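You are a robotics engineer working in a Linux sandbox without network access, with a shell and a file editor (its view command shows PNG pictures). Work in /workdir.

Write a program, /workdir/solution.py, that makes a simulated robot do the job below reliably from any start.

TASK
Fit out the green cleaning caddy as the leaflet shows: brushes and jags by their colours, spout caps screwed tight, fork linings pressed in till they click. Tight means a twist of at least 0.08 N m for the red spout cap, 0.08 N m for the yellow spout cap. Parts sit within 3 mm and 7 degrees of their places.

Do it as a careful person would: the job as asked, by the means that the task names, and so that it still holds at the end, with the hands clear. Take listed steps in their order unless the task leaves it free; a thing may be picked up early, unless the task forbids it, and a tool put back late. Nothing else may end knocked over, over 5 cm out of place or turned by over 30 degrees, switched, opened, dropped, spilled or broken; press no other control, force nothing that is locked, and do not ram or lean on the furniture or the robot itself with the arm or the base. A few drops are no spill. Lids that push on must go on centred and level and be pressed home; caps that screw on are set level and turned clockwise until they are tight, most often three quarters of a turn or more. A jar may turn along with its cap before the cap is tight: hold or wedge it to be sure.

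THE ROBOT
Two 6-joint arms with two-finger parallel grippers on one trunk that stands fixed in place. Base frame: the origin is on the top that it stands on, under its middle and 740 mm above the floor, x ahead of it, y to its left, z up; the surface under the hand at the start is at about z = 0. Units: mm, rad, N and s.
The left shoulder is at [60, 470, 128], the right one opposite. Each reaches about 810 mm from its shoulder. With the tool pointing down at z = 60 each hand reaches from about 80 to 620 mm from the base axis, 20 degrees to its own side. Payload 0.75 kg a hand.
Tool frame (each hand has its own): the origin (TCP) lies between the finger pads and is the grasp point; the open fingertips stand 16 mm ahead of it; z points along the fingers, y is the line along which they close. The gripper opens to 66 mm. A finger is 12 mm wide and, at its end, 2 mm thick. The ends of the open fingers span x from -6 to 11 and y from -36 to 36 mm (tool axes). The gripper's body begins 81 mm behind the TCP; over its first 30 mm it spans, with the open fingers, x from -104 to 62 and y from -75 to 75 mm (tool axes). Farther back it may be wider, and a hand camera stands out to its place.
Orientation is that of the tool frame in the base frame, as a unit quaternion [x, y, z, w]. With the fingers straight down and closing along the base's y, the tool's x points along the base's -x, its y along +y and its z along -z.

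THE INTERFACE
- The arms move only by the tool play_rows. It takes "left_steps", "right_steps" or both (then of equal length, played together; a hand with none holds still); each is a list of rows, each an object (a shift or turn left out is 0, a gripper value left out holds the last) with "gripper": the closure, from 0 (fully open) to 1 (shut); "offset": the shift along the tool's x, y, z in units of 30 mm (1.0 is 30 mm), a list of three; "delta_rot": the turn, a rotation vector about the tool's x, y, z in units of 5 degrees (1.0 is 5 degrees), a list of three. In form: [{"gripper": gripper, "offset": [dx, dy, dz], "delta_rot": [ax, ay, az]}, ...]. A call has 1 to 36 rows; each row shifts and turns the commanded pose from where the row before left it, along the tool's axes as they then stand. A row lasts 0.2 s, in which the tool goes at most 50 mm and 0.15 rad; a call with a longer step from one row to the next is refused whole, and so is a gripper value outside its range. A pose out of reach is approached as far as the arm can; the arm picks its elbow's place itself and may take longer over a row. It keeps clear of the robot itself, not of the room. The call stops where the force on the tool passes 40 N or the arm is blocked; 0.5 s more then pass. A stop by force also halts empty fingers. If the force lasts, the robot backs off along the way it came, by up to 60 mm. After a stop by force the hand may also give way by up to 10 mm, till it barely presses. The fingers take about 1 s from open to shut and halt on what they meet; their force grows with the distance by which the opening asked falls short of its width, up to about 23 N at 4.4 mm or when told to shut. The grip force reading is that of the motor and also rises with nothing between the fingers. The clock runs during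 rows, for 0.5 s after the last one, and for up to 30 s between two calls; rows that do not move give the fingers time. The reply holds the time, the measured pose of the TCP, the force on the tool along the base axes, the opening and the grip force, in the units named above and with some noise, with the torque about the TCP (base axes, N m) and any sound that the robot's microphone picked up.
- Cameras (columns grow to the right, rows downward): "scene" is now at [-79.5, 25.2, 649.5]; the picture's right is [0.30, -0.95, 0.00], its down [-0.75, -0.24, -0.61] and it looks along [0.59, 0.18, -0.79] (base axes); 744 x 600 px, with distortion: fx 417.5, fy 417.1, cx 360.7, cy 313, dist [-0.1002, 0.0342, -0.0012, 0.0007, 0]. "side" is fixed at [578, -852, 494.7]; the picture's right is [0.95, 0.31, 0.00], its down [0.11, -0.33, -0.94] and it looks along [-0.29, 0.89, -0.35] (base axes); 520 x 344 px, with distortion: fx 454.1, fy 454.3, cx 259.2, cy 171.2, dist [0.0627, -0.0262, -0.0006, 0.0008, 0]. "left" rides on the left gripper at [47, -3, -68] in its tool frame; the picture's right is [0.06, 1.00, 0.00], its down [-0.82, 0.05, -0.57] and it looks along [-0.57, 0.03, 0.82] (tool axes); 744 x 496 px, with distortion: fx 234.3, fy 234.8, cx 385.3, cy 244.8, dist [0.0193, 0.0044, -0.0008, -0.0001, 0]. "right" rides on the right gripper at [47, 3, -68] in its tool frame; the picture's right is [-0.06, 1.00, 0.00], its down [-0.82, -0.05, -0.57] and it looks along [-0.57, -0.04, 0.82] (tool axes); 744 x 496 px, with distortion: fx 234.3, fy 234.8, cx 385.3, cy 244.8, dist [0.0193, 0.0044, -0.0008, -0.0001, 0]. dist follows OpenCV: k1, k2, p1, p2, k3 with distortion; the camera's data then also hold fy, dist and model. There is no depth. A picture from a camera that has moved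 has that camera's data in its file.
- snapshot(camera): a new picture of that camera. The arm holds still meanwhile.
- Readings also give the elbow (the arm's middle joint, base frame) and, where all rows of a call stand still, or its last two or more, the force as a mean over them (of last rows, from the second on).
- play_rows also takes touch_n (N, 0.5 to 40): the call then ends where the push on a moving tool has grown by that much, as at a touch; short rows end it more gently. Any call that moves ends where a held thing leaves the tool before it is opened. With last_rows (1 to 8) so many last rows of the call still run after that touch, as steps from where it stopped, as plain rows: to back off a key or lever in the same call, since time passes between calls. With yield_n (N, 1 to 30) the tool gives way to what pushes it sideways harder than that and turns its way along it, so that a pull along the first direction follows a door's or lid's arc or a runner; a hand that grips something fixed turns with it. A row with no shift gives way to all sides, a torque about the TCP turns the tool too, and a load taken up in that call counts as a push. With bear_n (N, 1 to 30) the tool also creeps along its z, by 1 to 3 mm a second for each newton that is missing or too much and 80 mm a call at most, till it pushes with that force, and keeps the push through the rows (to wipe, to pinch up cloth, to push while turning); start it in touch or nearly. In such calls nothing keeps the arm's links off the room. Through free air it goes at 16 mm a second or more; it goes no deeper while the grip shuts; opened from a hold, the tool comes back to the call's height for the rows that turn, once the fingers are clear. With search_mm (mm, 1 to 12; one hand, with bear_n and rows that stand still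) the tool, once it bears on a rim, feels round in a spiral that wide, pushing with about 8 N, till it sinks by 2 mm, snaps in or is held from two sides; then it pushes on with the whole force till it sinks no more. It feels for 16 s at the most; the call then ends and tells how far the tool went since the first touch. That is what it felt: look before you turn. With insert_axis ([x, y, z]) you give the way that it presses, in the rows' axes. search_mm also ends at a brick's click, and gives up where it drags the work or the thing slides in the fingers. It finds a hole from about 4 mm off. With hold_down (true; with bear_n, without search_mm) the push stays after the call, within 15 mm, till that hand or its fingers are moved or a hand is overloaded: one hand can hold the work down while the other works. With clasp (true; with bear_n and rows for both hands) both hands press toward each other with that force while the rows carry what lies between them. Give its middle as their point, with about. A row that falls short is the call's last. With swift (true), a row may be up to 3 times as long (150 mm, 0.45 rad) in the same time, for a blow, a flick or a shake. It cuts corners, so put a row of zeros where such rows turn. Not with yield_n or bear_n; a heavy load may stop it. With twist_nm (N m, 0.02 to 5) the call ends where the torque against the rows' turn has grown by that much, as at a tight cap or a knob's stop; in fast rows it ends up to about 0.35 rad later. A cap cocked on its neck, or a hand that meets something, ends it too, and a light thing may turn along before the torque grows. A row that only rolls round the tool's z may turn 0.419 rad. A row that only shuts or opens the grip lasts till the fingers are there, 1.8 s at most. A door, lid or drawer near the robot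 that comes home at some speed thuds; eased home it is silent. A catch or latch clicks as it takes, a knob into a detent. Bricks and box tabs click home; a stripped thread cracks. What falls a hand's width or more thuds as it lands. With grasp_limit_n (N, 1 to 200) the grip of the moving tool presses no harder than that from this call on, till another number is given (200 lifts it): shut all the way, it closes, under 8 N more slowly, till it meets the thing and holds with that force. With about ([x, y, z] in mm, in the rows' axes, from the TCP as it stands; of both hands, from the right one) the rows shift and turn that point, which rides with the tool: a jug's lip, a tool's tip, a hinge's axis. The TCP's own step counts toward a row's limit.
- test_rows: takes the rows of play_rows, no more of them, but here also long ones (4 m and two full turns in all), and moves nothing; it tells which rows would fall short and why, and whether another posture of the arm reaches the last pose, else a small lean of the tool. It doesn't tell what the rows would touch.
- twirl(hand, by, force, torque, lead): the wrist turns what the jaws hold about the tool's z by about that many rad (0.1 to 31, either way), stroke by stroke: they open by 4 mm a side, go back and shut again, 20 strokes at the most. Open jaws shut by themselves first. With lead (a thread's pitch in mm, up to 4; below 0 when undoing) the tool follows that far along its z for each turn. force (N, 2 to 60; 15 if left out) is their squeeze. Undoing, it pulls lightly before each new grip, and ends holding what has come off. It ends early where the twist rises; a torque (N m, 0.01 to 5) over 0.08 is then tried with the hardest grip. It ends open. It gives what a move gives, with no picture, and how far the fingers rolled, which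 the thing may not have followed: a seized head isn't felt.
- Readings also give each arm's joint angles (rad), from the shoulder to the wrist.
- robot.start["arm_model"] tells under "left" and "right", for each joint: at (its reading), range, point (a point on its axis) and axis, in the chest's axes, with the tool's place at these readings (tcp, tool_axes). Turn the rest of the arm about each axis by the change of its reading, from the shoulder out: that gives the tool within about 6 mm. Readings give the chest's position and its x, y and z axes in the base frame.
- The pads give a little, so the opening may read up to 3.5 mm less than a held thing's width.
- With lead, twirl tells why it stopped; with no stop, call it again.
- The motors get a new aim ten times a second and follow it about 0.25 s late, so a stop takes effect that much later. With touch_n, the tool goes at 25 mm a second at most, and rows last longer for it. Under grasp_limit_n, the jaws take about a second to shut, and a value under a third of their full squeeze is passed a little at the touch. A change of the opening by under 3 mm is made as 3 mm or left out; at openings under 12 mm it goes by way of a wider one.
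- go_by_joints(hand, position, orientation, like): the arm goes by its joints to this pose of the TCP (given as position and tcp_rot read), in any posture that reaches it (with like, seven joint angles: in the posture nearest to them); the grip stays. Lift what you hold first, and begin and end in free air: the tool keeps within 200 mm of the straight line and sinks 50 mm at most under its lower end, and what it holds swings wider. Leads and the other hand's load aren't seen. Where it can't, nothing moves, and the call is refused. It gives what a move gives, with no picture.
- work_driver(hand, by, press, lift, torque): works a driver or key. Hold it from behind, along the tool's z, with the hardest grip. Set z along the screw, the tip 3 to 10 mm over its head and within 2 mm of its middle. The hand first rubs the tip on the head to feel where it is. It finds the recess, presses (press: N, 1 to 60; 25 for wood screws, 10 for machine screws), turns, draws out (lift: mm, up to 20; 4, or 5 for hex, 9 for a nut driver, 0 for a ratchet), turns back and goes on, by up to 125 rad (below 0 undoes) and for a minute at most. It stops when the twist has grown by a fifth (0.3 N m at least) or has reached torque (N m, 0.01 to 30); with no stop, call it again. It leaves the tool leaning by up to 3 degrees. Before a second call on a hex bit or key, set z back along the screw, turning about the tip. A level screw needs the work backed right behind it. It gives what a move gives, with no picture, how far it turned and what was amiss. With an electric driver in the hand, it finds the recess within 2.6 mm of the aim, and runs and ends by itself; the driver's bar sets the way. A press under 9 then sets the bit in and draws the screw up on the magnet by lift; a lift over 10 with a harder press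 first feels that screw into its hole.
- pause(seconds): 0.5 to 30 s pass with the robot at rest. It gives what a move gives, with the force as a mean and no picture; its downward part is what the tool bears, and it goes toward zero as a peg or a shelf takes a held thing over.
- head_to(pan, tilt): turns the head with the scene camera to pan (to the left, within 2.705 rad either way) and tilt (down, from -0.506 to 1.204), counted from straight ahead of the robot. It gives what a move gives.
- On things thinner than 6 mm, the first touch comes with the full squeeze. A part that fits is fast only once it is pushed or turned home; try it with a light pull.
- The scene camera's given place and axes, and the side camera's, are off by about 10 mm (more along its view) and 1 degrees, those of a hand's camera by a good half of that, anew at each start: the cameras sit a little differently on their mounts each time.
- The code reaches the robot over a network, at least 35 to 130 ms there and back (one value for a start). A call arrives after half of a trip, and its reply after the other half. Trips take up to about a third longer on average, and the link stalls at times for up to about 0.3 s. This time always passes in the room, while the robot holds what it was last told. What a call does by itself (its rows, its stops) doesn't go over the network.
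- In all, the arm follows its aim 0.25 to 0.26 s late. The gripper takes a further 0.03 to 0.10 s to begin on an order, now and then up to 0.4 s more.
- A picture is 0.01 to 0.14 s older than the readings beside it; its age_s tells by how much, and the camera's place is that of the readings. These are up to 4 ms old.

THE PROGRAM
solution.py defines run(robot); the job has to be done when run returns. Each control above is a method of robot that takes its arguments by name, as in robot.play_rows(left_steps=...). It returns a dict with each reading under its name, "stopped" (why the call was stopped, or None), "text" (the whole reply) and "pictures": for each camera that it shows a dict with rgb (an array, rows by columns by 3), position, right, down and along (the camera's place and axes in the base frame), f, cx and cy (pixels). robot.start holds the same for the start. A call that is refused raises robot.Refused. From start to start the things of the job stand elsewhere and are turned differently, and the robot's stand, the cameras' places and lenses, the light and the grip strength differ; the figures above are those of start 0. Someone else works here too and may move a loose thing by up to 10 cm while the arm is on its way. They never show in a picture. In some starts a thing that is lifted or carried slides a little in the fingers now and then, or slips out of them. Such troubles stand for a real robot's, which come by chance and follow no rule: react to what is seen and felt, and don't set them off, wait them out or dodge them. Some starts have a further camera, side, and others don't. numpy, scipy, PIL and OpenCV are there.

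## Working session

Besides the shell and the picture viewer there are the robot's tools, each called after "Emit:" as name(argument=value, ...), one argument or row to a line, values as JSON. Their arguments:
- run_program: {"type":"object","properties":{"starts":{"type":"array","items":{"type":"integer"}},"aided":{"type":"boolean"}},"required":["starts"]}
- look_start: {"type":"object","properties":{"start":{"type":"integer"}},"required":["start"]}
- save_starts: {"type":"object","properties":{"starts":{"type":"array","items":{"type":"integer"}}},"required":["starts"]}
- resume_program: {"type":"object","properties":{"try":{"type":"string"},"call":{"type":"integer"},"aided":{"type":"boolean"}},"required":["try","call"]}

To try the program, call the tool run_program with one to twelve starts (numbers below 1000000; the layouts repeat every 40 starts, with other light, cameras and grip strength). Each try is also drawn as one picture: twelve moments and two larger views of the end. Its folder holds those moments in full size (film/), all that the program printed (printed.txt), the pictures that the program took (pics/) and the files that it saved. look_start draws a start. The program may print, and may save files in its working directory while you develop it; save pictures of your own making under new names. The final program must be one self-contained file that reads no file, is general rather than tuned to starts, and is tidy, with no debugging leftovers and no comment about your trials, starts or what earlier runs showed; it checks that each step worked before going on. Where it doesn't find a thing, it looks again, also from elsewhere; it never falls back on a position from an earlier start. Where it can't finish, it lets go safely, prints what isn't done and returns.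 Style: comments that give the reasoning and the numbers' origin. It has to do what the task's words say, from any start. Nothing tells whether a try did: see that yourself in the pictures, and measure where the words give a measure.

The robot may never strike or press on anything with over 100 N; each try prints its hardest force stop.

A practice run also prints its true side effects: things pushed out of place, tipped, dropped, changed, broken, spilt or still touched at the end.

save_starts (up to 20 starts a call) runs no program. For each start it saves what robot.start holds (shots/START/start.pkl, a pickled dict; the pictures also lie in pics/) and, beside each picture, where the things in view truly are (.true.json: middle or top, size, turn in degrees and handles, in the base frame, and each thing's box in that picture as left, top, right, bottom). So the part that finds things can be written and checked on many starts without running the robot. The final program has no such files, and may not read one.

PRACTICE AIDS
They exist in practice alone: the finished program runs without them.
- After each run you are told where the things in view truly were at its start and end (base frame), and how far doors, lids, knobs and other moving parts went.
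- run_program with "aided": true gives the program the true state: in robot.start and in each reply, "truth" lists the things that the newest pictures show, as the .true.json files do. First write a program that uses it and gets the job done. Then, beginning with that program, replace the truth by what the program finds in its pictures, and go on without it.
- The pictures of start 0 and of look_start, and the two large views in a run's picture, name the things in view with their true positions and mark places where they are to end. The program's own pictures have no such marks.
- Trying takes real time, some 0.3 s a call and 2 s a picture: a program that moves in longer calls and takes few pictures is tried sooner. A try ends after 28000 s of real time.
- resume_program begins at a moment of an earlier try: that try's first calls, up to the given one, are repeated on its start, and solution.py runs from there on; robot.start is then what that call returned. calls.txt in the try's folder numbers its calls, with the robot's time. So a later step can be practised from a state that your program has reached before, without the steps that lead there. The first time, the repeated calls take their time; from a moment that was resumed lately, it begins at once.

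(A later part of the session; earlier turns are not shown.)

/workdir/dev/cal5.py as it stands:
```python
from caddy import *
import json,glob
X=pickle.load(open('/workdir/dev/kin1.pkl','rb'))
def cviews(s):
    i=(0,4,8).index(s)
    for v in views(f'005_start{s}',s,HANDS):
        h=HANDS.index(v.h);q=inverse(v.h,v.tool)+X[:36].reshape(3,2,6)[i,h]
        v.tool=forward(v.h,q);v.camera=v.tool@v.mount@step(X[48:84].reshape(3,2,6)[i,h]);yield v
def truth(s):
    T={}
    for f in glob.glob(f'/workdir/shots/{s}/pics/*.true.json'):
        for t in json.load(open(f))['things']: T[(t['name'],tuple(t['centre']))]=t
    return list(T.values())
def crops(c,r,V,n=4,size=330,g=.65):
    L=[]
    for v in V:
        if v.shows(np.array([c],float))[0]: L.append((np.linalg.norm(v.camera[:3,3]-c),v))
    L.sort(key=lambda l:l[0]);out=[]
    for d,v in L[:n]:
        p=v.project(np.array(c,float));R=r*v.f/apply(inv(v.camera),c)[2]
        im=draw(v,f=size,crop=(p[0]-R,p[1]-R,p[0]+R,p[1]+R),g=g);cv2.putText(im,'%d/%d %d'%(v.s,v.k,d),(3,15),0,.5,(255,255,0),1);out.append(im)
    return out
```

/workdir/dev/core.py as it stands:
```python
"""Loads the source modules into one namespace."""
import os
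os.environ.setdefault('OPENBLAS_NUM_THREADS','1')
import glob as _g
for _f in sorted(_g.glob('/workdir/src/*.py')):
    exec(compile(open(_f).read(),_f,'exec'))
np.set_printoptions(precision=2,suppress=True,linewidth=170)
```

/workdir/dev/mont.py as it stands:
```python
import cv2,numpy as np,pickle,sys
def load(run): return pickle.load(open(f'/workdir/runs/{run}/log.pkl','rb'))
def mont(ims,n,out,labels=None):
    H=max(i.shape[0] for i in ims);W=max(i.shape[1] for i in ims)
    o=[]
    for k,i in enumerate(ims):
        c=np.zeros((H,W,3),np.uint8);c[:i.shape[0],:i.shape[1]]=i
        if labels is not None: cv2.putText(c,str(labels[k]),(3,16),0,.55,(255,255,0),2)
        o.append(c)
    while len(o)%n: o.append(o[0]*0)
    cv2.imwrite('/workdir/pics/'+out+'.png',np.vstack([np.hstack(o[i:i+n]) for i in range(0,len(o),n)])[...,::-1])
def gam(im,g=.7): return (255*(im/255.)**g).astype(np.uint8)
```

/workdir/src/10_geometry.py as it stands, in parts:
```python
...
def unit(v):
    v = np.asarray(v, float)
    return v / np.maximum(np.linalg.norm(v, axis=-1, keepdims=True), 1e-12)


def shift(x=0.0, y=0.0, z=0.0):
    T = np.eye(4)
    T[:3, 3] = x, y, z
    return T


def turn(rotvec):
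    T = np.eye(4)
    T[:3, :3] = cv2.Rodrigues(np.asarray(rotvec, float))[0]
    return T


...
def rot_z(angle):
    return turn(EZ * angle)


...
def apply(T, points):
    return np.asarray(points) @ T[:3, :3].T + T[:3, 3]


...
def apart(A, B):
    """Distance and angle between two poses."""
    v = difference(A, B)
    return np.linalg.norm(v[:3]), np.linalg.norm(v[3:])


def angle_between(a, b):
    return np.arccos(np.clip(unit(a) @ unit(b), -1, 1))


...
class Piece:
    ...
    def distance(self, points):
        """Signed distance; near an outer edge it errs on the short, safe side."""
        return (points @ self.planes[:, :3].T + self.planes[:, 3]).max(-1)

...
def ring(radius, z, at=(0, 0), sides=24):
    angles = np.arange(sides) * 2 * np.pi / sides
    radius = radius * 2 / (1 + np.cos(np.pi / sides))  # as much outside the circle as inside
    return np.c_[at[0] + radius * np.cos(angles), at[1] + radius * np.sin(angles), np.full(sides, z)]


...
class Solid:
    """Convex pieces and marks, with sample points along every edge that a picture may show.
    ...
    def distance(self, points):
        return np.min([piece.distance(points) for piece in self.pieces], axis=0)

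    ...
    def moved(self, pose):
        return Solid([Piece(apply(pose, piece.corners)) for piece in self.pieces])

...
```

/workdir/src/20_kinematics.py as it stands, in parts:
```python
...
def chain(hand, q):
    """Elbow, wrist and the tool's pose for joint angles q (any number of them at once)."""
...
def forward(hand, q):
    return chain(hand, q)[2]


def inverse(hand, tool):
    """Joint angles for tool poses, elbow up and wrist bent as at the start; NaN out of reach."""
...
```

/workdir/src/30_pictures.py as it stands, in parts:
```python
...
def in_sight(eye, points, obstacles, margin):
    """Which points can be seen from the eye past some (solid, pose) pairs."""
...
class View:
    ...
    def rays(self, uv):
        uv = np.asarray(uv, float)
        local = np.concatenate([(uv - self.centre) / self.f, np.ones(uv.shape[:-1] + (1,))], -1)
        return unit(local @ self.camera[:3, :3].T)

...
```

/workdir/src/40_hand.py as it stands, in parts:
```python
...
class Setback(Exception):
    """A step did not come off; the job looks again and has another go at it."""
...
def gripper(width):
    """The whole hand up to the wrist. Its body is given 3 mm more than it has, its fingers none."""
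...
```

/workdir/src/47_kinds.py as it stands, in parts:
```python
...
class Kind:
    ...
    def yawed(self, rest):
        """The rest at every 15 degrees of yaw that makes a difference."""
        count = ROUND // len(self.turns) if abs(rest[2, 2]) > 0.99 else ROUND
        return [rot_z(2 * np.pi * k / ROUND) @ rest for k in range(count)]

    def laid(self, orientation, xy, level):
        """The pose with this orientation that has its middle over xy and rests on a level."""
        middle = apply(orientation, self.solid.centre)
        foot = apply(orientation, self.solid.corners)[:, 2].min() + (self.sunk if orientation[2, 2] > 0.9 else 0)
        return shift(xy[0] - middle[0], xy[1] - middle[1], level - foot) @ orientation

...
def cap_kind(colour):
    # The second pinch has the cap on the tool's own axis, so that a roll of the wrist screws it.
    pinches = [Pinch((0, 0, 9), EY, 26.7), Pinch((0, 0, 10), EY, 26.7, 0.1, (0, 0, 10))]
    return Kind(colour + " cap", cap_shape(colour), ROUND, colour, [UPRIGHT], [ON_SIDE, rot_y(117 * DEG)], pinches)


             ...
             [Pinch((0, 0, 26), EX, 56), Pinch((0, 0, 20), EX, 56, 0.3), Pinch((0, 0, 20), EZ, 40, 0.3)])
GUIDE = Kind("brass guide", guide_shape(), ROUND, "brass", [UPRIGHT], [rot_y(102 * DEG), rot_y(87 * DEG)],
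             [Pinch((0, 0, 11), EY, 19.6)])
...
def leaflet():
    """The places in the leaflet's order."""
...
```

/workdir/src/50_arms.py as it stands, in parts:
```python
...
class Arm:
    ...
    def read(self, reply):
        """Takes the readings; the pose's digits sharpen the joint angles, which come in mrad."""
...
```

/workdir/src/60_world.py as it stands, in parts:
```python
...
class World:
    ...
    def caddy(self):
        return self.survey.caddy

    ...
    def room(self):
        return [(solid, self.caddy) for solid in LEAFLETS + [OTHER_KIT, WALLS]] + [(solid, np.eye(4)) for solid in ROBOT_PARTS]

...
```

```bash
cd /workdir && cat > src/70_planning.py <<'E'
# ======================================================================================
# Planning: where to look from, how to get there, and which grasps take a part to its place
# ======================================================================================

STANDOFF = 45.0  # the fingers come at a part, and leave it, along their own axis from this far


def posture_cost(hand, tools):
    """Zero for easy postures; it rises toward full stretch and a straight wrist, where the arm is imprecise."""
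    q = inverse(hand, tools)
    with np.errstate(invalid="ignore"):
        usable = ((q > JOINT_RANGE[:, 0] + 0.08) & (q < JOINT_RANGE[:, 1] - 0.08)).all(-1)
        usable &= (q[..., 2] > 0.42) & (q[..., 2] < 2.85) & (np.abs(q[..., 3]) < 2.2) & (q[..., 4] > 0.3)
    cost = 3 * np.maximum(0, 0.9 - q[..., 2]) + 3 * np.maximum(0, 0.6 - q[..., 4])
    return np.where(usable, cost, np.inf)


def arm_gaps(world, hand, q):
    """How far the elbow and the forearm, as balls of 45 mm radius, keep from the room."""
    elbow, wrist, _ = chain(hand, q)
    balls = np.linspace(elbow, wrist, 5).reshape(-1, 3)
    gaps = np.min([solid.distance(apply(inv(pose), balls)) for solid, pose in world.room()], axis=0)
    return gaps.reshape(5, -1).min(0) - 45


def within_reach(hand, tool):
    """The pose, drawn in toward the shoulder if the arm would have to stretch out for it."""
    wrist = tool[:3, 3] - HAND * tool[:3, 2] - SHOULDER[hand]
    out = np.hypot(*wrist[:2])
    most = np.sqrt(max(590 ** 2 - wrist[2] ** 2, 1))
    return shift(*(wrist[:2] * min(0, most / out - 1))) @ tool


def route(world, arm, target, body, without=()):
    """Joint angles to pass through so that the body gets to the target well clear of everything.

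    Each end has a few ways out, up and back; the quickest pair that is clear wins. Near its
    ends, a route may be as tight as those ends are.
    """
    obstacles, wanted = world.obstacles(without), 14.0
    ends = arm.joints, inverse(arm.hand, target)
    if np.isnan(ends[1]).any():
        raise Setback("a pose is out of reach")
    end_tools = forward(arm.hand, np.array(ends))
    end_gaps = body.gaps(end_tools, obstacles, wanted)

    def ways_out(q, tool):
        steps = (35, 0), (0, 50), (80, 0), (30, 110), (140, 0), (210, 30)
        tools = np.array([within_reach(arm.hand, shift(0, 0, up) @ tool @ shift(0, 0, -back)) for up, back in steps])
        q_out = inverse(arm.hand, tools)
        return [q] + list(q_out[(q_out[:, 4] > 0.2) & (q_out[:, 4] < JOINT_RANGE[4, 1] - 0.03) & (np.abs(q_out - q).max(1) < 1.2)])

    def length(a, b):
        return np.abs((a - b) * (450, 450, 400, 300, 300, 120)).max()

    @functools.lru_cache(maxsize=None)
    def margin(a, b):
        q = np.linspace(stops[a], stops[b], int(length(stops[a], stops[b]) / 14) + 2)
        tools = forward(arm.hand, q)
        from_ends = np.abs(tools[:, None, :3] - end_tools[:, :3]) @ (100, 100, 100, 1)
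        need = np.minimum(wanted, (np.minimum(0.7 * end_gaps, end_gaps - 1) + 0.08 * from_ends.sum(2)).min(1))
        return (np.minimum(body.gaps(tools, obstacles, wanted), arm_gaps(world, arm.hand, q)) - need).min()

    outs, ins = ways_out(ends[0], end_tools[0]), ways_out(ends[1], end_tools[1])
    stops, last = outs + ins, len(outs)
    routes = [[k for k, _ in itertools.groupby((0, i, j, last))] for i in range(last) for j in range(last, len(stops))]
    routes.sort(key=lambda ks: sum(length(stops[a], stops[b]) + 30 for a, b in zip(ks, ks[1:])))
    for least in (0, -3, -6):
        for ks in routes:
            if all(margin(a, b) >= least for a, b in sorted(zip(ks, ks[1:]), key=lambda leg: leg[0] < last <= leg[1])):
                return [stops[k] for k in ks]
    raise Setback("there is no clear way")


def viewpoints(world, arm, target, distance, without=()):
    """Clear poses that have the target that far ahead of the open fingers, with their costs and eyes."""
    leans = [np.zeros(3)] + [rot_z(k * np.pi / 4)[:3, 0] * lean * DEG for k in range(8) for lean in (22, 45)]
    tools = np.array([shift(*target) @ turn(lean) @ rot_z(k * np.pi / 4) @ DOWN @ shift(0.2 * distance, 0, -distance)
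                      for lean in leans for k in range(8)])
    costs = posture_cost(arm.hand, tools) + 1.5 * (1 + tools[:, 2, 2])
    tools, costs = tools[np.isfinite(costs)], costs[np.isfinite(costs)]
    if not len(tools):
        return []
    q, eyes = inverse(arm.hand, tools), (tools @ arm.mount)[:, :3, 3]
    costs += 0.25 * np.abs(q - arm.joints).max(1)
    clear = np.minimum(gripper(FULL_OPENING).gaps(tools, world.obstacles(), 30), arm_gaps(world, arm.hand, q)) > 22
    probes = np.add(target, np.vstack([np.eye(3), -np.eye(3)[:2]]) * 8)
    others = world.things(without) + world.room()
    return [(cost + 4 * (1 - in_sight(eye, probes, others, 0).mean()), tool, eye)
            for cost, tool, eye in zip(costs[clear], tools[clear], eyes[clear])]


class Plan:
    """The cheapest chain of grasps from wherever a part lies to its place.

    The left arm does the fitting, since only it can stand upright over all of the caddy. A part
    beyond its reach, or lying so that no one grasp suits both ends, is first put down on a free spot.
    """

    EXTRA_MOVE = 3.5

    def __init__(self, world, arms, part, place, goal):
        self.world, self.arms, self.part, self.kind, self.place = world, arms, part, part.kind, place
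        self.origin = part.middle
        self.goal = goal
        self.shunned = []  # tool poses that have been tried in vain
        self.to_goal = self.fitting_costs(self.kind.grasps)[0][0]

    def costs(self, hand, poses, grasps, rise, tilt=0.2):
        """What it costs to hold the part at each pose by each grasp, and its best symmetric turn there."""
        turned = poses[:, None] @ self.kind.turns
        held = np.array([grasp.tool for grasp in grasps])
        up = np.einsum("ptj,gjk->pgtk", turned[..., 2, :3], held[:, :3, :3])  # the vertical in the tool's axes
        costs = np.full(up.shape[:3], np.inf)
        ground, things = self.world.ground(), self.world.things([self.part]) + self.world.room()
        for opening in {grasp.opening for grasp in grasps}:
            chosen = np.array([grasp.opening == opening for grasp in grasps])[:, None]
            p, g, t = np.nonzero((up[..., 2] < -0.45) & (np.abs(up[..., 1]) < tilt) & chosen)
            tools = turned[p, t] @ held[g]
            sweep = np.array([tools, tools @ shift(0, 0, -STANDOFF), shift(0, 0, rise) @ tools])
            cost = posture_cost(hand, sweep).max(0) + 1.2 * (1 + up[p, g, t, 2]) + 3 * up[p, g, t, 1] ** 2
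            # The fingers may come closer to the ground than to other things: a touch does no harm.
            gap = np.where(np.isfinite(cost), 12.0, 0.0)
            for poses_, obstacles, bonus in ((sweep[0], ground, 3.5), (sweep[0], things, 0.5), ((sweep[0] + sweep[1]) / 2, things, 0),
                                             (sweep[1], things, 0), (sweep[2], things, 0)):
                alive = gap > 2.5
                gap[alive] = np.minimum(gap[alive], gripper(opening).gaps(poses_[alive], obstacles, 12) + bonus)
            alive = gap > 2.5
            if alive.any():
                gap[alive] = np.minimum(gap[alive], arm_gaps(self.world, hand, inverse(hand, tools[alive])))
            costs[p, g, t] = np.where(gap > 2.5, cost + ((12 - gap) / 5) ** 2, np.inf)
        return costs.min(2), costs.argmin(2)

    def fitting_costs(self, grasps):
        costs, turns = self.costs("left", self.goal[None], grasps, self.place.depth + 12, 0.4)
        for k, grasp in enumerate(grasps):
            lean = angle_between(grasp.tool[:3, 2], -EZ)
            blind = max(0, grasp.tool[2, 0])  # the foot leans away from the camera, behind the part
            costs[0, k] += grasp.pinch.cost + 0.6 * lean + 2 * blind
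            if self.place.fix == "screw" and (lean > 6 * DEG or grasp.pinch.pad[0] != 0):
                costs[0, k] = np.inf
        return costs, turns

    def spots(self):
        """A few free, level spots: some that both arms reach easily, and some near the part."""
        xy = np.mgrid[90:480:20, -220:660:20].reshape(2, -1).T.astype(float)
        radius = self.kind.solid.radius
        rim = ring(radius + 10, 0, sides=8)[:, :2]
        levels = self.world.level((xy[:, None] + np.r_[rim, rim * 0.5]).reshape(-1, 2), [self.part]).reshape(len(xy), -1)
        level = levels.max(1)
        on_table = TABLE.distance(apply(inv(self.world.caddy), np.c_[xy, np.zeros(len(xy))]) * (1.2, 1.2, 0) - 30 * EZ) < 0
        good = (levels.min(1) > level - 0.5) & (level > -1) & (level < MAT + 1) & on_table
        xy, level = xy[good], level[good]
        free = np.min([solid.distance(apply(inv(pose), np.c_[xy, level + 15]))
                       for solid, pose in self.world.things([self.part]) + self.world.room()], axis=0) - radius
        reach = np.array([np.linalg.norm(xy - SHOULDER[hand][:2], axis=1) for hand in HANDS])
        crowding = np.where(free > 12, 3 * np.maximum(0, 70 - free), np.inf)
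        near = 0.3 * np.linalg.norm(xy - self.origin[:2], axis=1) + 2 * np.maximum(0, np.abs(reach[0] - 370) - 110)
        spots = []
        for cost, count in ((2 * reach.max(0) + crowding, 3), (near + crowding, 2)):
            for _ in range(count):
                for taken, _ in spots:
                    cost = np.where(np.linalg.norm(xy - taken, axis=1) < 60, np.inf, cost)
                if np.isfinite(cost).any():
                    spots.append((xy[cost.argmin()], level[cost.argmin()]))
        return spots

    @functools.cached_property
    def parking(self):
        """Poses to put the part down in, the cost from each on, and the cost from each grasp on."""
        poses = np.array([self.kind.laid(orientation, *spot) for spot in self.spots()
                          for park in self.kind.parks for orientation in self.kind.yawed(park)]).reshape(-1, 4, 4)
        pinches = np.array([grasp.pinch.cost for grasp in self.kind.grasps])
        costs = {hand: self.costs(hand, poses, self.kind.grasps, 20)[0] + pinches / 2 for hand in HANDS}
        onward = {"left": self.to_goal, "right": np.full(len(pinches), np.inf)}
        for _ in range(4):  # a part upside down and out of reach takes that many moves
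            values = self.EXTRA_MOVE + np.min([(costs[hand] + onward[hand]).min(1) for hand in HANDS], axis=0)
            onward = {hand: np.minimum(onward[hand], (costs[hand] + values[:, None]).min(0, initial=np.inf)) for hand in HANDS}
        return poses, values, onward

    def pick(self, keep=None):
        """The arm, the grasp and the tool's pose for taking the part from where it is now."""
        pose, grasps = self.part.pose, self.kind.grasps
        choices = []
        for hand, arm in self.arms.items():
            costs, turns = self.costs(hand, pose[None], grasps, self.kind.sunk + 18, 0.75)
            for k in np.flatnonzero(np.isfinite(costs[0])):
                tool = pose @ self.kind.turns[turns[0, k]] @ grasps[k].tool
                cost = costs[0, k] + grasps[k].pinch.cost / 2 + 0.08 * abs(inverse(hand, tool)[5])
                cost += 2.0 * sum(apart(tool, tried)[1] < 25 * DEG for tried in self.shunned)
                cost -= 1.0 * (keep is not None and apart(tool, keep)[1] < 20 * DEG)
                choices.append((cost, hand, k, tool))
        totals = [cost + (self.to_goal[k] if hand == "left" else np.inf) for cost, hand, k, _ in choices]
        if choices and min(totals) > min(choice[0] for choice in choices) + self.EXTRA_MOVE + self.to_goal.min():
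            totals = [cost + self.parking[2][hand][k] for cost, hand, k, _ in choices]
        if not np.isfinite(min(totals, default=np.inf)):
            raise Setback(f"no grasp takes the {self.kind.name} to its place")
        self.total = min(totals)
        _, hand, k, tool = choices[np.argmin(totals)]
        return self.arms[hand], grasps[k], tool

    def destination(self, arm, grasp, may_fit=True):
        """Where to take the part, held as it is: (pose, whether that is its place)."""
        fitting, turns = self.fitting_costs([grasp]) if arm.hand == "left" and may_fit else (np.full((1, 1), np.inf), None)
        if fitting[0, 0] > self.EXTRA_MOVE + self.to_goal.min():
            poses, values, _ = self.parking
            costs, parked_turns = self.costs(arm.hand, poses, [grasp], 20, 0.35)
            totals = costs[:, 0] + np.minimum(values, 100)
            if totals.min(initial=np.inf) < fitting[0, 0]:
                k = totals.argmin()
                return poses[k] @ self.kind.turns[parked_turns[k, 0]], False
        if not np.isfinite(fitting[0, 0]):
            raise Setback(f"there is nowhere to put the {self.kind.name}")
        return self.goal @ self.kind.turns[turns[0, 0]], True
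E
cat > dev/t2.py <<'E'
"""planner on the true layouts"""
from cal5 import *
import time,sys,types
NAMES={'three colour tip block':BLOCK,'patch tin':TIN,'brass rod guide':GUIDE,'wooden rod handle':HANDLE,'caddy fork':FORK,'orange fork lining':LINING,'square solvent bottle':SOLVENT,'square oil bottle':OIL,'red spout cap':RED_CAP}
for c in JAGS: NAMES[c+' bore brush']=BRUSHES[c];NAMES[c+' patch jag']=JAGS[c]
def caddy_of(s): return shift(311,187+min(t['centre'][1] for t in truth(s) if t['name']=='caddy fork')-425,0)
def world_of(s):
    C=caddy_of(s);W=World(types.SimpleNamespace(caddy=C),list(leaflet()))
    for t in truth(s):
        k=NAMES[t['name']];p=next(p for p in W.parts if p.kind is k and p.pose is None)
        R=rot_z(t['yaw']*DEG)@(rot_z(np.pi/2) if k in(BLOCK,FORK,LINING) else np.eye(4))
        if t['tilt']>45: R=R@(FLAT if k is LINING else ON_SIDE)
        p.pose=shift(*(t['centre']-apply(R,k.solid.centre)))@R
    for k,xy in((RED_CAP,(60,-240)),(YELLOW_CAP,(10,-290)),(LINING,(170,400))):
        for p in W.parts:
            if p.kind is k and p.pose is None: p.pose=C@k.laid(rot_z(s)@(FLAT if k is LINING else ON_SIDE),xy,12)
    return W
def desc(T): return '(%d,%d,%d t%d)'%(*T[:3,3],np.degrees(angle_between(T[:3,2],-EZ)))
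if __name__=='__main__':
  for s in map(int,sys.argv[1:]):
    W=world_of(s);A={h:types.SimpleNamespace(hand=h,joints=inverse(h,shift(330,SHOULDER[h][1],280)@DOWN)) for h in HANDS};done={};t0=time.time();tr=0
    for pl in W.places:
        part=next(p for p in W.parts if p.kind is pl.kind and p.place is None);goal=(done[pl.host].pose if pl.host else W.caddy)@pl.pose;t=time.time();o=[]
        try:
            plan=Plan(W,A,part,pl,goal)
            for n in range(5):
                arm,g,tool=plan.pick();tot=plan.total;t1=time.time()
                r=route(W,arm,tool@shift(0,0,-STANDOFF),gripper(g.opening));tr+=time.time()-t1
                dest,fin=plan.destination(arm,g);t1=time.time()
                arm.joints=inverse(arm.hand,shift(0,0,part.kind.sunk+18)@tool)
                body=Solid(gripper(g.pinch.width).pieces+part.kind.solid.moved(inv(g.tool)).pieces)
                r2=route(W,arm,shift(0,0,pl.depth+12 if fin else 20)@dest@g.tool,body,[part]);tr+=time.time()-t1
                o.append('%s%s>%s c%.1f z%d r%d%d'%(arm.hand[0],desc(tool),desc(dest@g.tool),tot,g.pinch.point[2],len(r),len(r2)))
                part.pose=dest;arm.joints=inverse(arm.hand,dest@g.tool@shift(0,0,-STANDOFF))
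                if arm.hand=='right': arm.joints=inverse('right',shift(330,-470,280)@DOWN)
                if fin: break
        except Setback as e: o.append('FAIL '+str(e));A['left'].joints=inverse('left',shift(330,470,280)@DOWN)
        part.pose=goal;part.place=pl;done[pl.name]=part
        if len(sys.argv)<3 or 'FAIL' in o[-1] or len(o)>2: print(s,pl.name,' | '.join(o),'%.1fs'%(time.time()-t))
    if len(sys.argv)<3: print(time.time()-t0,tr)
E
cd dev; python3 t2.py 1
```

```text
1 tip block l(273,579,48 t0)>(279,259,66 t0) c2.5 z26 r24 0.2s
1 brass guide l(325,-160,33 t30)>(350,232,63 t30) c5.5 z11 r23 0.2s
1 patch tin l(207,-69,45 t0)>(278,159,63 t0) c2.4 z23 r23 0.2s
1 red jag l(455,50,76 t14)>(263,297,114 t14) c3.3 z45 r22 0.2s
1 yellow jag l(455,215,54 t0)>(266,264,91 t0) c2.7 z22 r23 0.3s
1 blue jag l(455,271,54 t0)>(265,229,91 t0) c2.7 z22 r33 0.3s
1 red brush l(455,159,54 t0)>(297,297,91 t0) c2.7 z22 r42 0.3s
1 yellow brush l(455,327,76 t0)>(294,265,114 t0) c3.4 z45 r23 0.3s
1 blue brush l(455,109,76 t30)>(297,225,113 t30) c3.7 z45 r33 0.3s
1 solvent bottle l(445,-66,58 t30)>(351,147,76 t30) c1.0 z36 r34 0.2s
1 oil bottle r(590,-127,27 t30)>(116,133,27 t30) c5.8 z33 r24 | l(97,152,24 t29)>(273,85,87 t59) c2.0 z49 r43 1.4s
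1 red cap FAIL no grasp takes the red cap to its place 0.6s
1 yellow cap FAIL no grasp takes the yellow cap to its place 0.6s
1 rod handle l(408,-198,81 t59)>(351,298,88 t59) c6.5 z58 r23 1.0s
1 left fork l(448,425,101 t0)>(314,349,108 t0) c0.5 z76 r43 0.2s
1 right fork l(448,495,101 t0)>(314,25,108 t0) c0.5 z76 r43 0.1s
1 left lining l(485,570,35 t0)>(129,216,22 t0) c8.9 z21 r34 | l(131,224,21 t45)>(130,210,25 t44) c5.1 z21 r34 | l(133,220,24 t0)>(314,349,145 t0) c0.1 z14 r34 1.6s
1 right lining l(383,557,35 t0)>(287,542,34 t0) c9.0 z21 r34 | l(293,536,33 t45)>(298,542,37 t44) c5.4 z21 r33 | FAIL there is no clear way 1.1s
9.238222360610962 1.5760350227355957
```

```bash
cd /workdir/dev; cat > t1.py <<'E'
from t2 import *
W=world_of(1);A={h:types.SimpleNamespace(hand=h,joints=inverse(h,shift(330,SHOULDER[h][1],280)@DOWN)) for h in HANDS};done={}
for pl in W.places:
    part=next(p for p in W.parts if p.kind is pl.kind and p.place is None);goal=(done[pl.host].pose if pl.host else W.caddy)@pl.pose
    if pl.name in('red cap','right lining'):
        plan=Plan(W,A,part,pl,goal);print(plan.to_goal)
        print(plan.costs('left',goal[None],part.kind.grasps,20)[0])
        for h in HANDS: print(plan.costs(h,part.pose[None],part.kind.grasps,20)[0])
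        print(plan.spots(),plan.parking[1][:10])
    part.pose=goal;part.place=pl;done[pl.name]=part
E
python3 t1.py
```

```text
[ inf  inf  inf  inf  inf  inf  inf  inf  inf  inf  inf  inf  inf  inf  inf  inf  inf  inf  inf  inf  inf  inf  inf  inf 0.34  inf  inf  inf  inf  inf  inf
  inf  inf  inf  inf  inf  inf  inf  inf  inf  inf  inf  inf  inf  inf  inf  inf  inf]
[[0.41 0.67 0.93 1.14 1.28  inf  inf  inf  inf  inf  inf  inf  inf  inf  inf  inf  inf  inf  inf  inf 1.39 1.23 1.   0.7  0.24 0.33 0.44 0.54 0.68  inf  inf
   inf  inf  inf  inf  inf  inf  inf  inf  inf  inf  inf  inf  inf 1.84 1.56 1.13 0.65]]
[[inf inf inf inf inf inf inf inf inf inf inf inf inf inf inf inf inf inf inf inf inf inf inf inf inf inf inf inf inf inf inf inf inf inf inf inf inf inf inf
  inf inf inf inf inf inf inf inf inf]]
[[ inf  inf  inf  inf  inf  inf  inf  inf 1.06  inf  inf  inf  inf  inf  inf  inf 1.07 0.25 0.05 1.22  inf  inf  inf  inf  inf  inf  inf  inf  inf  inf  inf
   inf  inf  inf  inf  inf  inf  inf  inf  inf 1.54 0.42 0.05 1.03  inf  inf  inf  inf]]
[(array([150.,   0.]), np.float64(-0.0)), (array([150., -60.]), np.float64(-0.0)), (array([130.,  60.]), np.float64(-0.0)), (array([130., 120.]), np.float64(-0.0)), (array([130., 180.]), np.float64(-0.0))] [4.7 4.7 4.7 4.7 4.7]
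[0.24 0.72 1.47 2.24 2.96  inf  inf  inf  inf  inf  inf  inf  inf  inf  inf  inf  inf  inf  inf  inf 1.23 0.82 0.47 0.2   inf  inf  inf  inf  inf  inf  inf
  inf  inf  inf  inf  inf  inf  inf  inf  inf  inf  inf  inf  inf  inf  inf  inf  inf]
[[0.12 0.04 0.16 0.35 0.6   inf  inf  inf  inf  inf  inf  inf  inf  inf  inf  inf  inf  inf  inf  inf 0.6  0.35 0.16 0.04  inf  inf  inf  inf  inf  inf  inf
   inf  inf  inf  inf  inf  inf  inf  inf  inf  inf  inf  inf  inf  inf  inf  inf  inf]]
[[ inf  inf  inf  inf  inf  inf  inf  inf  inf  inf  inf  inf  inf  inf  inf  inf  inf  inf  inf  inf  inf  inf  inf  inf  inf  inf  inf  inf  inf  inf 0.09
  0.31 0.57  inf  inf  inf  inf  inf  inf 1.62 0.64 0.34  inf  inf  inf  inf  inf  inf]]
[[inf inf inf inf inf inf inf inf inf inf inf inf inf inf inf inf inf inf inf inf inf inf inf inf inf inf inf inf inf inf inf inf inf inf inf inf inf inf inf
  inf inf inf inf inf inf inf inf inf]]
[(array([130.,   0.]), np.float64(-0.0)), (array([130., -60.]), np.float64(-0.0)), (array([130.,  60.]), np.float64(-0.0)), (array([290., 540.]), np.float64(12.0)), (array([290., 480.]), np.float64(12.0))] [3.75 3.75 3.75 3.75 3.86 4.77 7.25 7.25 3.86 3.75]
```

```bash
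cd /workdir; sed -i 's/\[UPRIGHT\], \[ON_SIDE, rot_y(117 \* DEG)\]/[UPRIGHT, ON_SIDE], [rot_y(117 * DEG)]/; s/\[UPRIGHT\], \[rot_y(102 \* DEG), rot_y(87 \* DEG)\]/[UPRIGHT, rot_y(102 * DEG)], [rot_y(87 * DEG)]/' src/47_kinds.py; cd dev; (python3 t2.py $(seq 0 19) > /tmp/a.txt &  python3 t2.py $(seq 20 39) > /tmp/b.txt; wait); cat /tmp/a.txt /tmp/b.txt | grep FAIL | cut -c1-200; cat /tmp/a.txt /tmp/b.txt | grep -v FAIL | awk '{print $2,$3}' | sort | uniq -c
```

```text
1 right lining l(383,557,35 t0)>(287,542,34 t0) c9.0 z21 r34 | l(293,536,33 t45)>(298,542,37 t44) c5.4 z21 r33 | FAIL there is no clear way 1.0s
2 right lining FAIL there is no clear way 0.9s
3 right lining l(340,570,32 t29)>(243,-41,40 t59) c4.7 z21 r44 | FAIL there is no clear way 1.1s
4 right lining l(363,555,35 t0)>(287,542,34 t0) c9.1 z21 r32 | l(293,536,33 t45)>(298,542,37 t44) c5.4 z21 r33 | FAIL there is no clear way 1.1s
5 left lining FAIL there is no clear way 1.0s
5 right lining FAIL there is no clear way 0.9s
6 right lining l(392,542,35 t14)>(289,540,34 t14) c10.5 z21 r32 | l(293,536,33 t45)>(298,542,37 t44) c5.4 z21 r33 | FAIL there is no clear way 0.9s
7 right lining l(368,536,35 t14)>(289,540,34 t14) c11.3 z21 r33 | l(293,536,33 t45)>(298,542,37 t44) c5.4 z21 r33 | FAIL there is no clear way 0.9s
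8 left lining l(475,647,33 t14)>(136,220,21 t14) c9.3 z21 r33 | FAIL there is no clear way 1.2s
10 oil bottle FAIL no grasp takes the oil bottle to its place 0.0s
10 left lining l(493,562,35 t0)>(312,481,34 t0) c8.8 z21 r33 | FAIL there is no clear way 1.2s
10 right lining FAIL there is no clear way 0.8s
11 right lining FAIL there is no clear way 0.9s
12 solvent bottle FAIL no grasp takes the solvent bottle to its place 0.0s
13 rod handle r(410,-245,78 t44)>(116,-136,21 t45) c8.6 z58 r33 | FAIL there is no clear way 1.1s
14 left lining FAIL there is no clear way 0.9s
16 brass guide FAIL no grasp takes the brass guide to its place 0.1s
16 right lining l(349,550,35 t0)>(287,542,34 t0) c9.1 z21 r32 | l(293,536,33 t45)>(298,542,37 t44) c5.4 z21 r33 | FAIL there is no clear way 1.1s
17 tip block FAIL no grasp takes the tip block to its place 0.0s
17 oil bottle FAIL there is no clear way 0.1s
17 left lining FAIL no grasp takes the fork lining to its place 0.0s
17 right lining l(370,556,35 t0)>(287,542,34 t0) c9.1 z21 r22 | l(293,536,33 t45)>(298,542,37 t44) c5.4 z21 r33 | FAIL there is no clear way 1.0s
18 rod handle r(410,-245,78 t44)>(116,-136,21 t45) c8.6 z58 r33 | FAIL there is no clear way 1.2s
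19 oil bottle FAIL there is no clear way 0.1s
19 right lining l(348,559,35 t0)>(291,538,34 t0) c8.9 z21 r32 | l(293,536,33 t45)>(298,542,37 t44) c5.4 z21 r33 | FAIL there is no clear way 1.0s
21 right lining l(364,566,32 t29)>(243,-41,40 t59) c4.7 z21 r44 | FAIL there is no clear way 1.1s
22 rod handle r(410,-245,78 t44)>(116,-136,21 t45) c8.6 z58 r33 | FAIL there is no clear way 1.3s
22 left lining FAIL there is no clear way 0.9s
23 oil bottle FAIL there is no clear way 0.1s
23 right lining l(355,539,35 t0)>(287,542,34 t0) c9.1 z21 r32 | l(293,536,33 t45)>(298,542,37 t44) c5.4 z21 r33 | FAIL there is no clear way 1.0s
24 left lining FAIL there is no clear way 0.9s
26 right lining FAIL there is no clear way 1.0s
27 brass guide FAIL no grasp takes the brass guide to its place 0.1s
27 right lining l(334,525,34 t45)>(298,542,37 t44) c5.2 z21 r44 | FAIL there is no clear way 0.9s
29 patch tin FAIL no grasp takes the patch tin to its place 0.0s
30 solvent bottle FAIL no grasp takes the solvent bottle to its place 0.0s
32 brass guide FAIL no grasp takes the brass guide to its place 0.0s
36 rod handle r(410,-245,78 t44)>(116,-136,21 t45) c8.6 z58 r33 | FAIL there is no clear way 1.1s
38 brass guide FAIL no grasp takes the brass guide to its place 0.8s
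38 solvent bottle FAIL no grasp takes the solvent bottle to its place 0.0s
     16 left lining
     30 red cap
      5 right lining
     24 yellow cap
```

```bash
cd /workdir/dev; cat > r3.py <<'E'
from core import *
from mont import *
RGB=dict(pale=(220,220,210),wood=(200,150,90),green=(60,120,70),black=(50,50,50),red=(210,40,40),yellow=(230,200,30),blue=(50,80,210),orange=(230,110,40),brown=(140,70,30),brass=(170,130,30),copper=(150,90,60),walnut=(100,70,45))
def render(items,target,az=200,el=45,d=900,f=1000,size=(500,420)):
    """z-buffered picture of (solid,pose[,rgb]) items"""
    z=-np.array([np.cos(el*DEG)*np.cos(az*DEG),np.cos(el*DEG)*np.sin(az*DEG),np.sin(el*DEG)]);x=unit(np.cross(z,EZ));R=np.c_[x,np.cross(z,x),z];eye=np.array(target)-z*d
    u,v=np.meshgrid(np.arange(size[0])-size[0]/2,np.arange(size[1])-size[1]/2);rays=(np.stack([u/f,v/f,u*0+1],-1)@R.T).astype(np.float32)
    Z=np.full(u.shape,1e9);im=np.full(u.shape+(3,),255,np.uint8)
    for it in items:
        S,P=it[:2]
        for pc in S.pieces:
            c=(apply(P,pc.corners)-eye)@R
            if c[:,2].min()>10:
                uv=c[:,:2]/c[:,2:]*f+np.array(size)/2;a=np.clip(uv.min(0),0,size).astype(int);b=np.clip(uv.max(0)+1,0,size).astype(int)
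            else: a,b=(0,0),size
            sl=np.s_[a[1]:b[1],a[0]:b[0]];r=rays[sl]
            if not r.size: continue
            pl=pc.planes@inv(P);den=r@pl[:,:3].T;t=-(pl[:,:3]@eye+pl[:,3])/np.where(den==0,1e-9,den)
            tin=np.where(den<0,t,-1e9);k=tin.argmax(-1);t0=tin.max(-1);t1=np.where(den>=0,t,1e9).min(-1);ok=(t0<t1)&(t0>0)&(t0<Z[sl])
            col=np.array(it[2] if len(it)>2 else RGB.get(pc.colour,(170,175,190) if S is not TABLE else (215,180,130)))
            sh=.65+.35*(pl[:,:3]@unit((-.4,-.25,.8)))
            Z[sl][ok]=t0[ok];im[sl][ok]=(sh[k[ok]][:,None]*col).astype(np.uint8)
    return im
E
cat > t1.py <<'E'
from t2 import *
from r3 import render,mont
I=[];L=[]
for s,k in((17,BLOCK),(17,LINING),(27,GUIDE),(16,GUIDE),(29,TIN),(38,GUIDE),(30,SOLVENT),(12,SOLVENT),(38,SOLVENT)):
    W=world_of(s);p=next(p for p in W.parts if p.kind is k);I.append(render([o for o in W.obstacles() if o[0] is not WALLS],p.middle,az=230,el=50,f=1200));L.append((s,k.name,p.middle))
mont(I,3,'a',L)
E
python3 t1.py
```

```text
(no output)
```

View /workdir/pics/a.png

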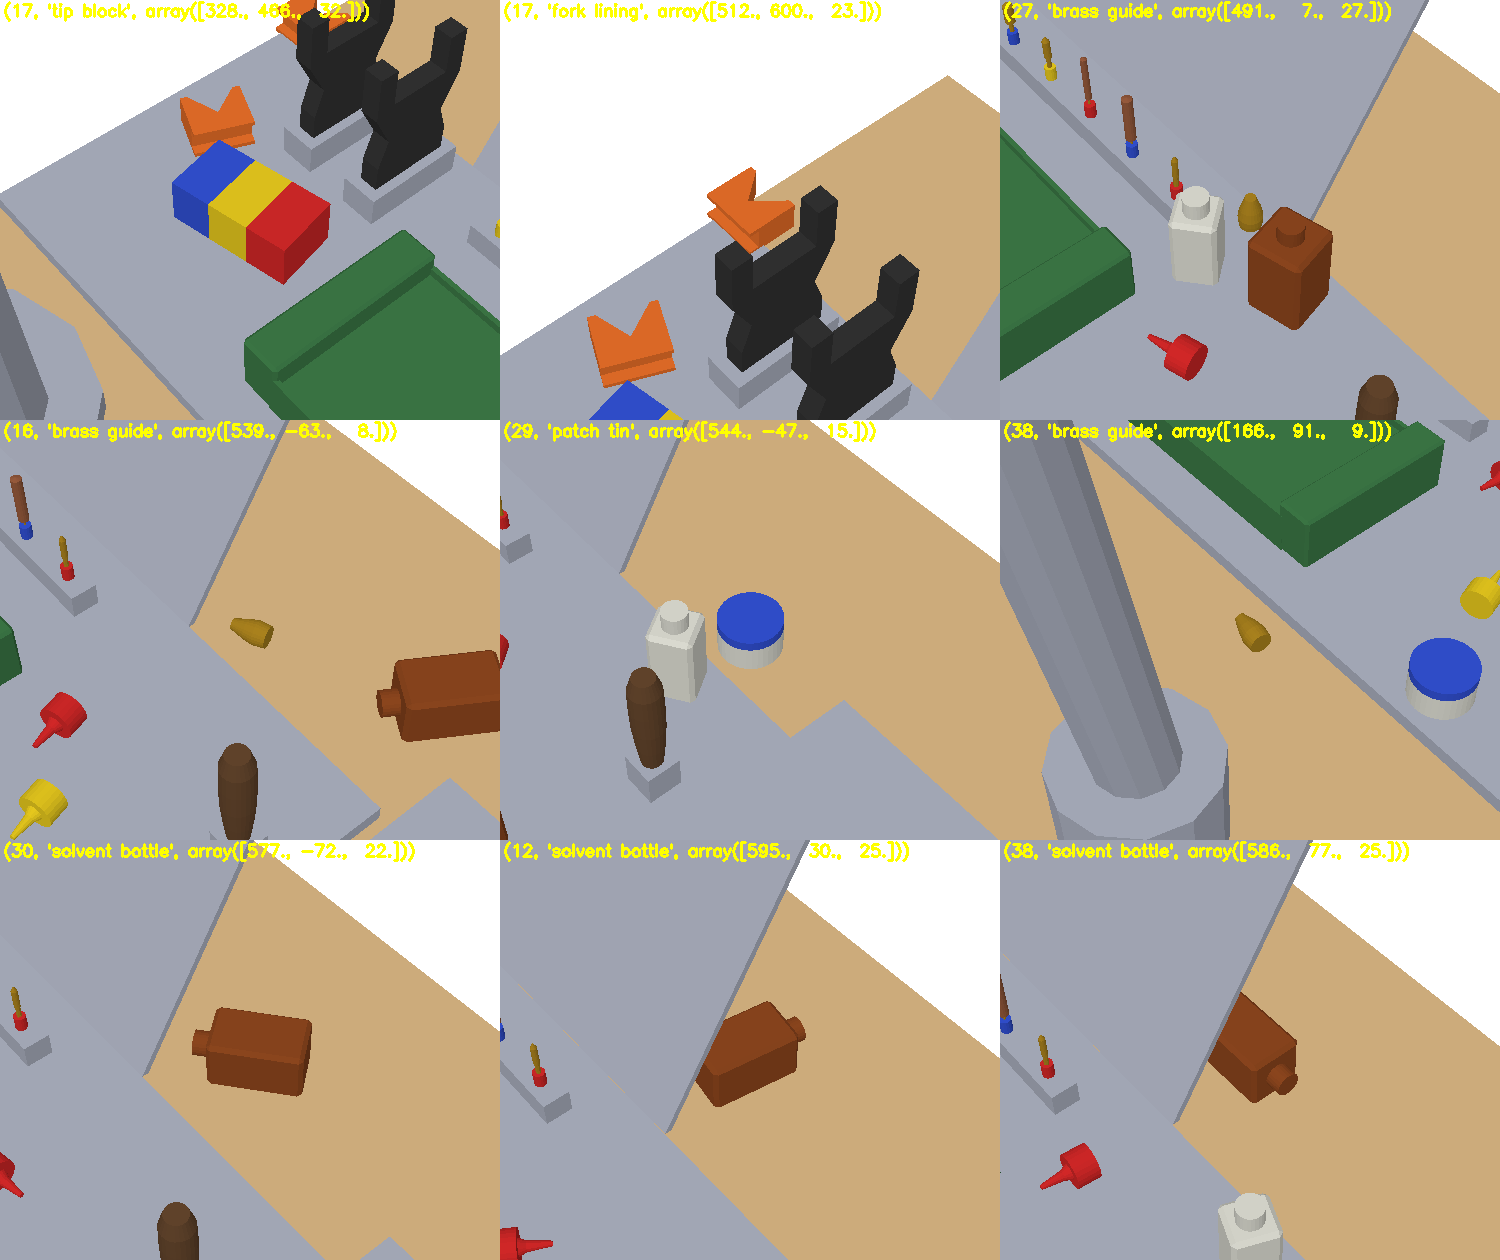

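```bash
cd /workdir/dev; cat > t1.py <<'E'
import t2
from t2 import *
from r3 import render,mont
I=[];L=[]
src=open('t2.py').read().split("if __name__=='__main__':")[1]
_route=route
def route(W,arm,T,body,without=()):
    try: return _route(W,arm,T,body,without)
    except Setback:
        a=forward(arm.hand,arm.joints);ob=W.obstacles(without);print(arm.joints,inverse(arm.hand,T),body.gaps(np.array([a,T]),ob,14),arm_gaps(W,arm.hand,np.array([arm.joints,inverse(arm.hand,T)])))
        I.append(render([o for o in ob if o[0] is not WALLS]+[(body,a,(90,90,200)),(body,T,(200,90,200))],(a[:3,3]+T[:3,3])/2,az=150,el=35,f=500));raise
sys.argv=['',2,5,13,17,19]
exec('if 1:'+src.replace("or len(o)>2",""))
mont(I[:6],3,'a')
E
python3 t1.py | cut -c1-170
```

```text
[-0.44 -0.25  1.96  0.    1.43 -0.44] [ 0.61 -0.18  2.43 -0.68  0.88 -1.36] [14.    2.64] [155.35  25.42]
2 right lining FAIL there is no clear way 0.9s
[ 0.03  0.7   1.29  0.57  1.7  -2.37] [ 0.59 -0.24  2.71 -1.12  0.88 -0.92] [14. 14.] [33.78 42.8 ]
5 left lining FAIL there is no clear way 1.2s
[ 0.44 -0.02  2.22 -0.    0.94  1.64] [ 0.31 -0.2   2.41  0.    0.93 -2.05] [14. 14.] [36.36 84.19]
5 right lining FAIL there is no clear way 1.0s
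[-1.25  0.9   0.89 -0.81  1.27  1.59] [-0.47  0.57  1.3  -0.36  1.97 -0.49] [14. 12.] [106.16  94.63]
13 rod handle r(410,-245,78 t44)>(116,-136,21 t45) c8.6 z58 r33 | FAIL there is no clear way 1.4s
17 tip block FAIL no grasp takes the tip block to its place 0.0s
[-0.61  0.88  0.78 -0.49  2.12  2.42] [-1.31  0.69  0.98 -0.02  1.21  0.1 ] [ 7.95 12.67] [ 69.55 135.37]
17 oil bottle FAIL there is no clear way 0.2s
17 left lining FAIL no grasp takes the fork lining to its place 0.0s
[0.28 0.41 1.76 0.01 1.76 0.02] [ 0.31 -0.25  2.36  0.    1.04 -1.52] [14. 14.] [44.82 89.1 ]
17 right lining l(370,556,35 t0)>(287,542,34 t0) c9.1 z21 r22 | l(293,536,33 t45)>(298,542,37 t44) c5.4 z21 r33 | FAIL there is no clear way 1.1s
[-0.61  0.88  0.78 -0.49  2.12  2.42] [-1.38  0.76  0.94  0.29  0.99 -0.6 ] [ 7.95 12.38] [69.55 95.84]
19 oil bottle FAIL there is no clear way 0.2s
[0.28 0.41 1.76 0.01 1.76 0.02] [ 0.31 -0.25  2.36  0.    1.04 -1.52] [14. 14.] [44.82 89.1 ]
19 right lining l(348,559,35 t0)>(291,538,34 t0) c8.9 z21 r32 | l(293,536,33 t45)>(298,542,37 t44) c5.4 z21 r33 | FAIL there is no clear way 1.1s
```

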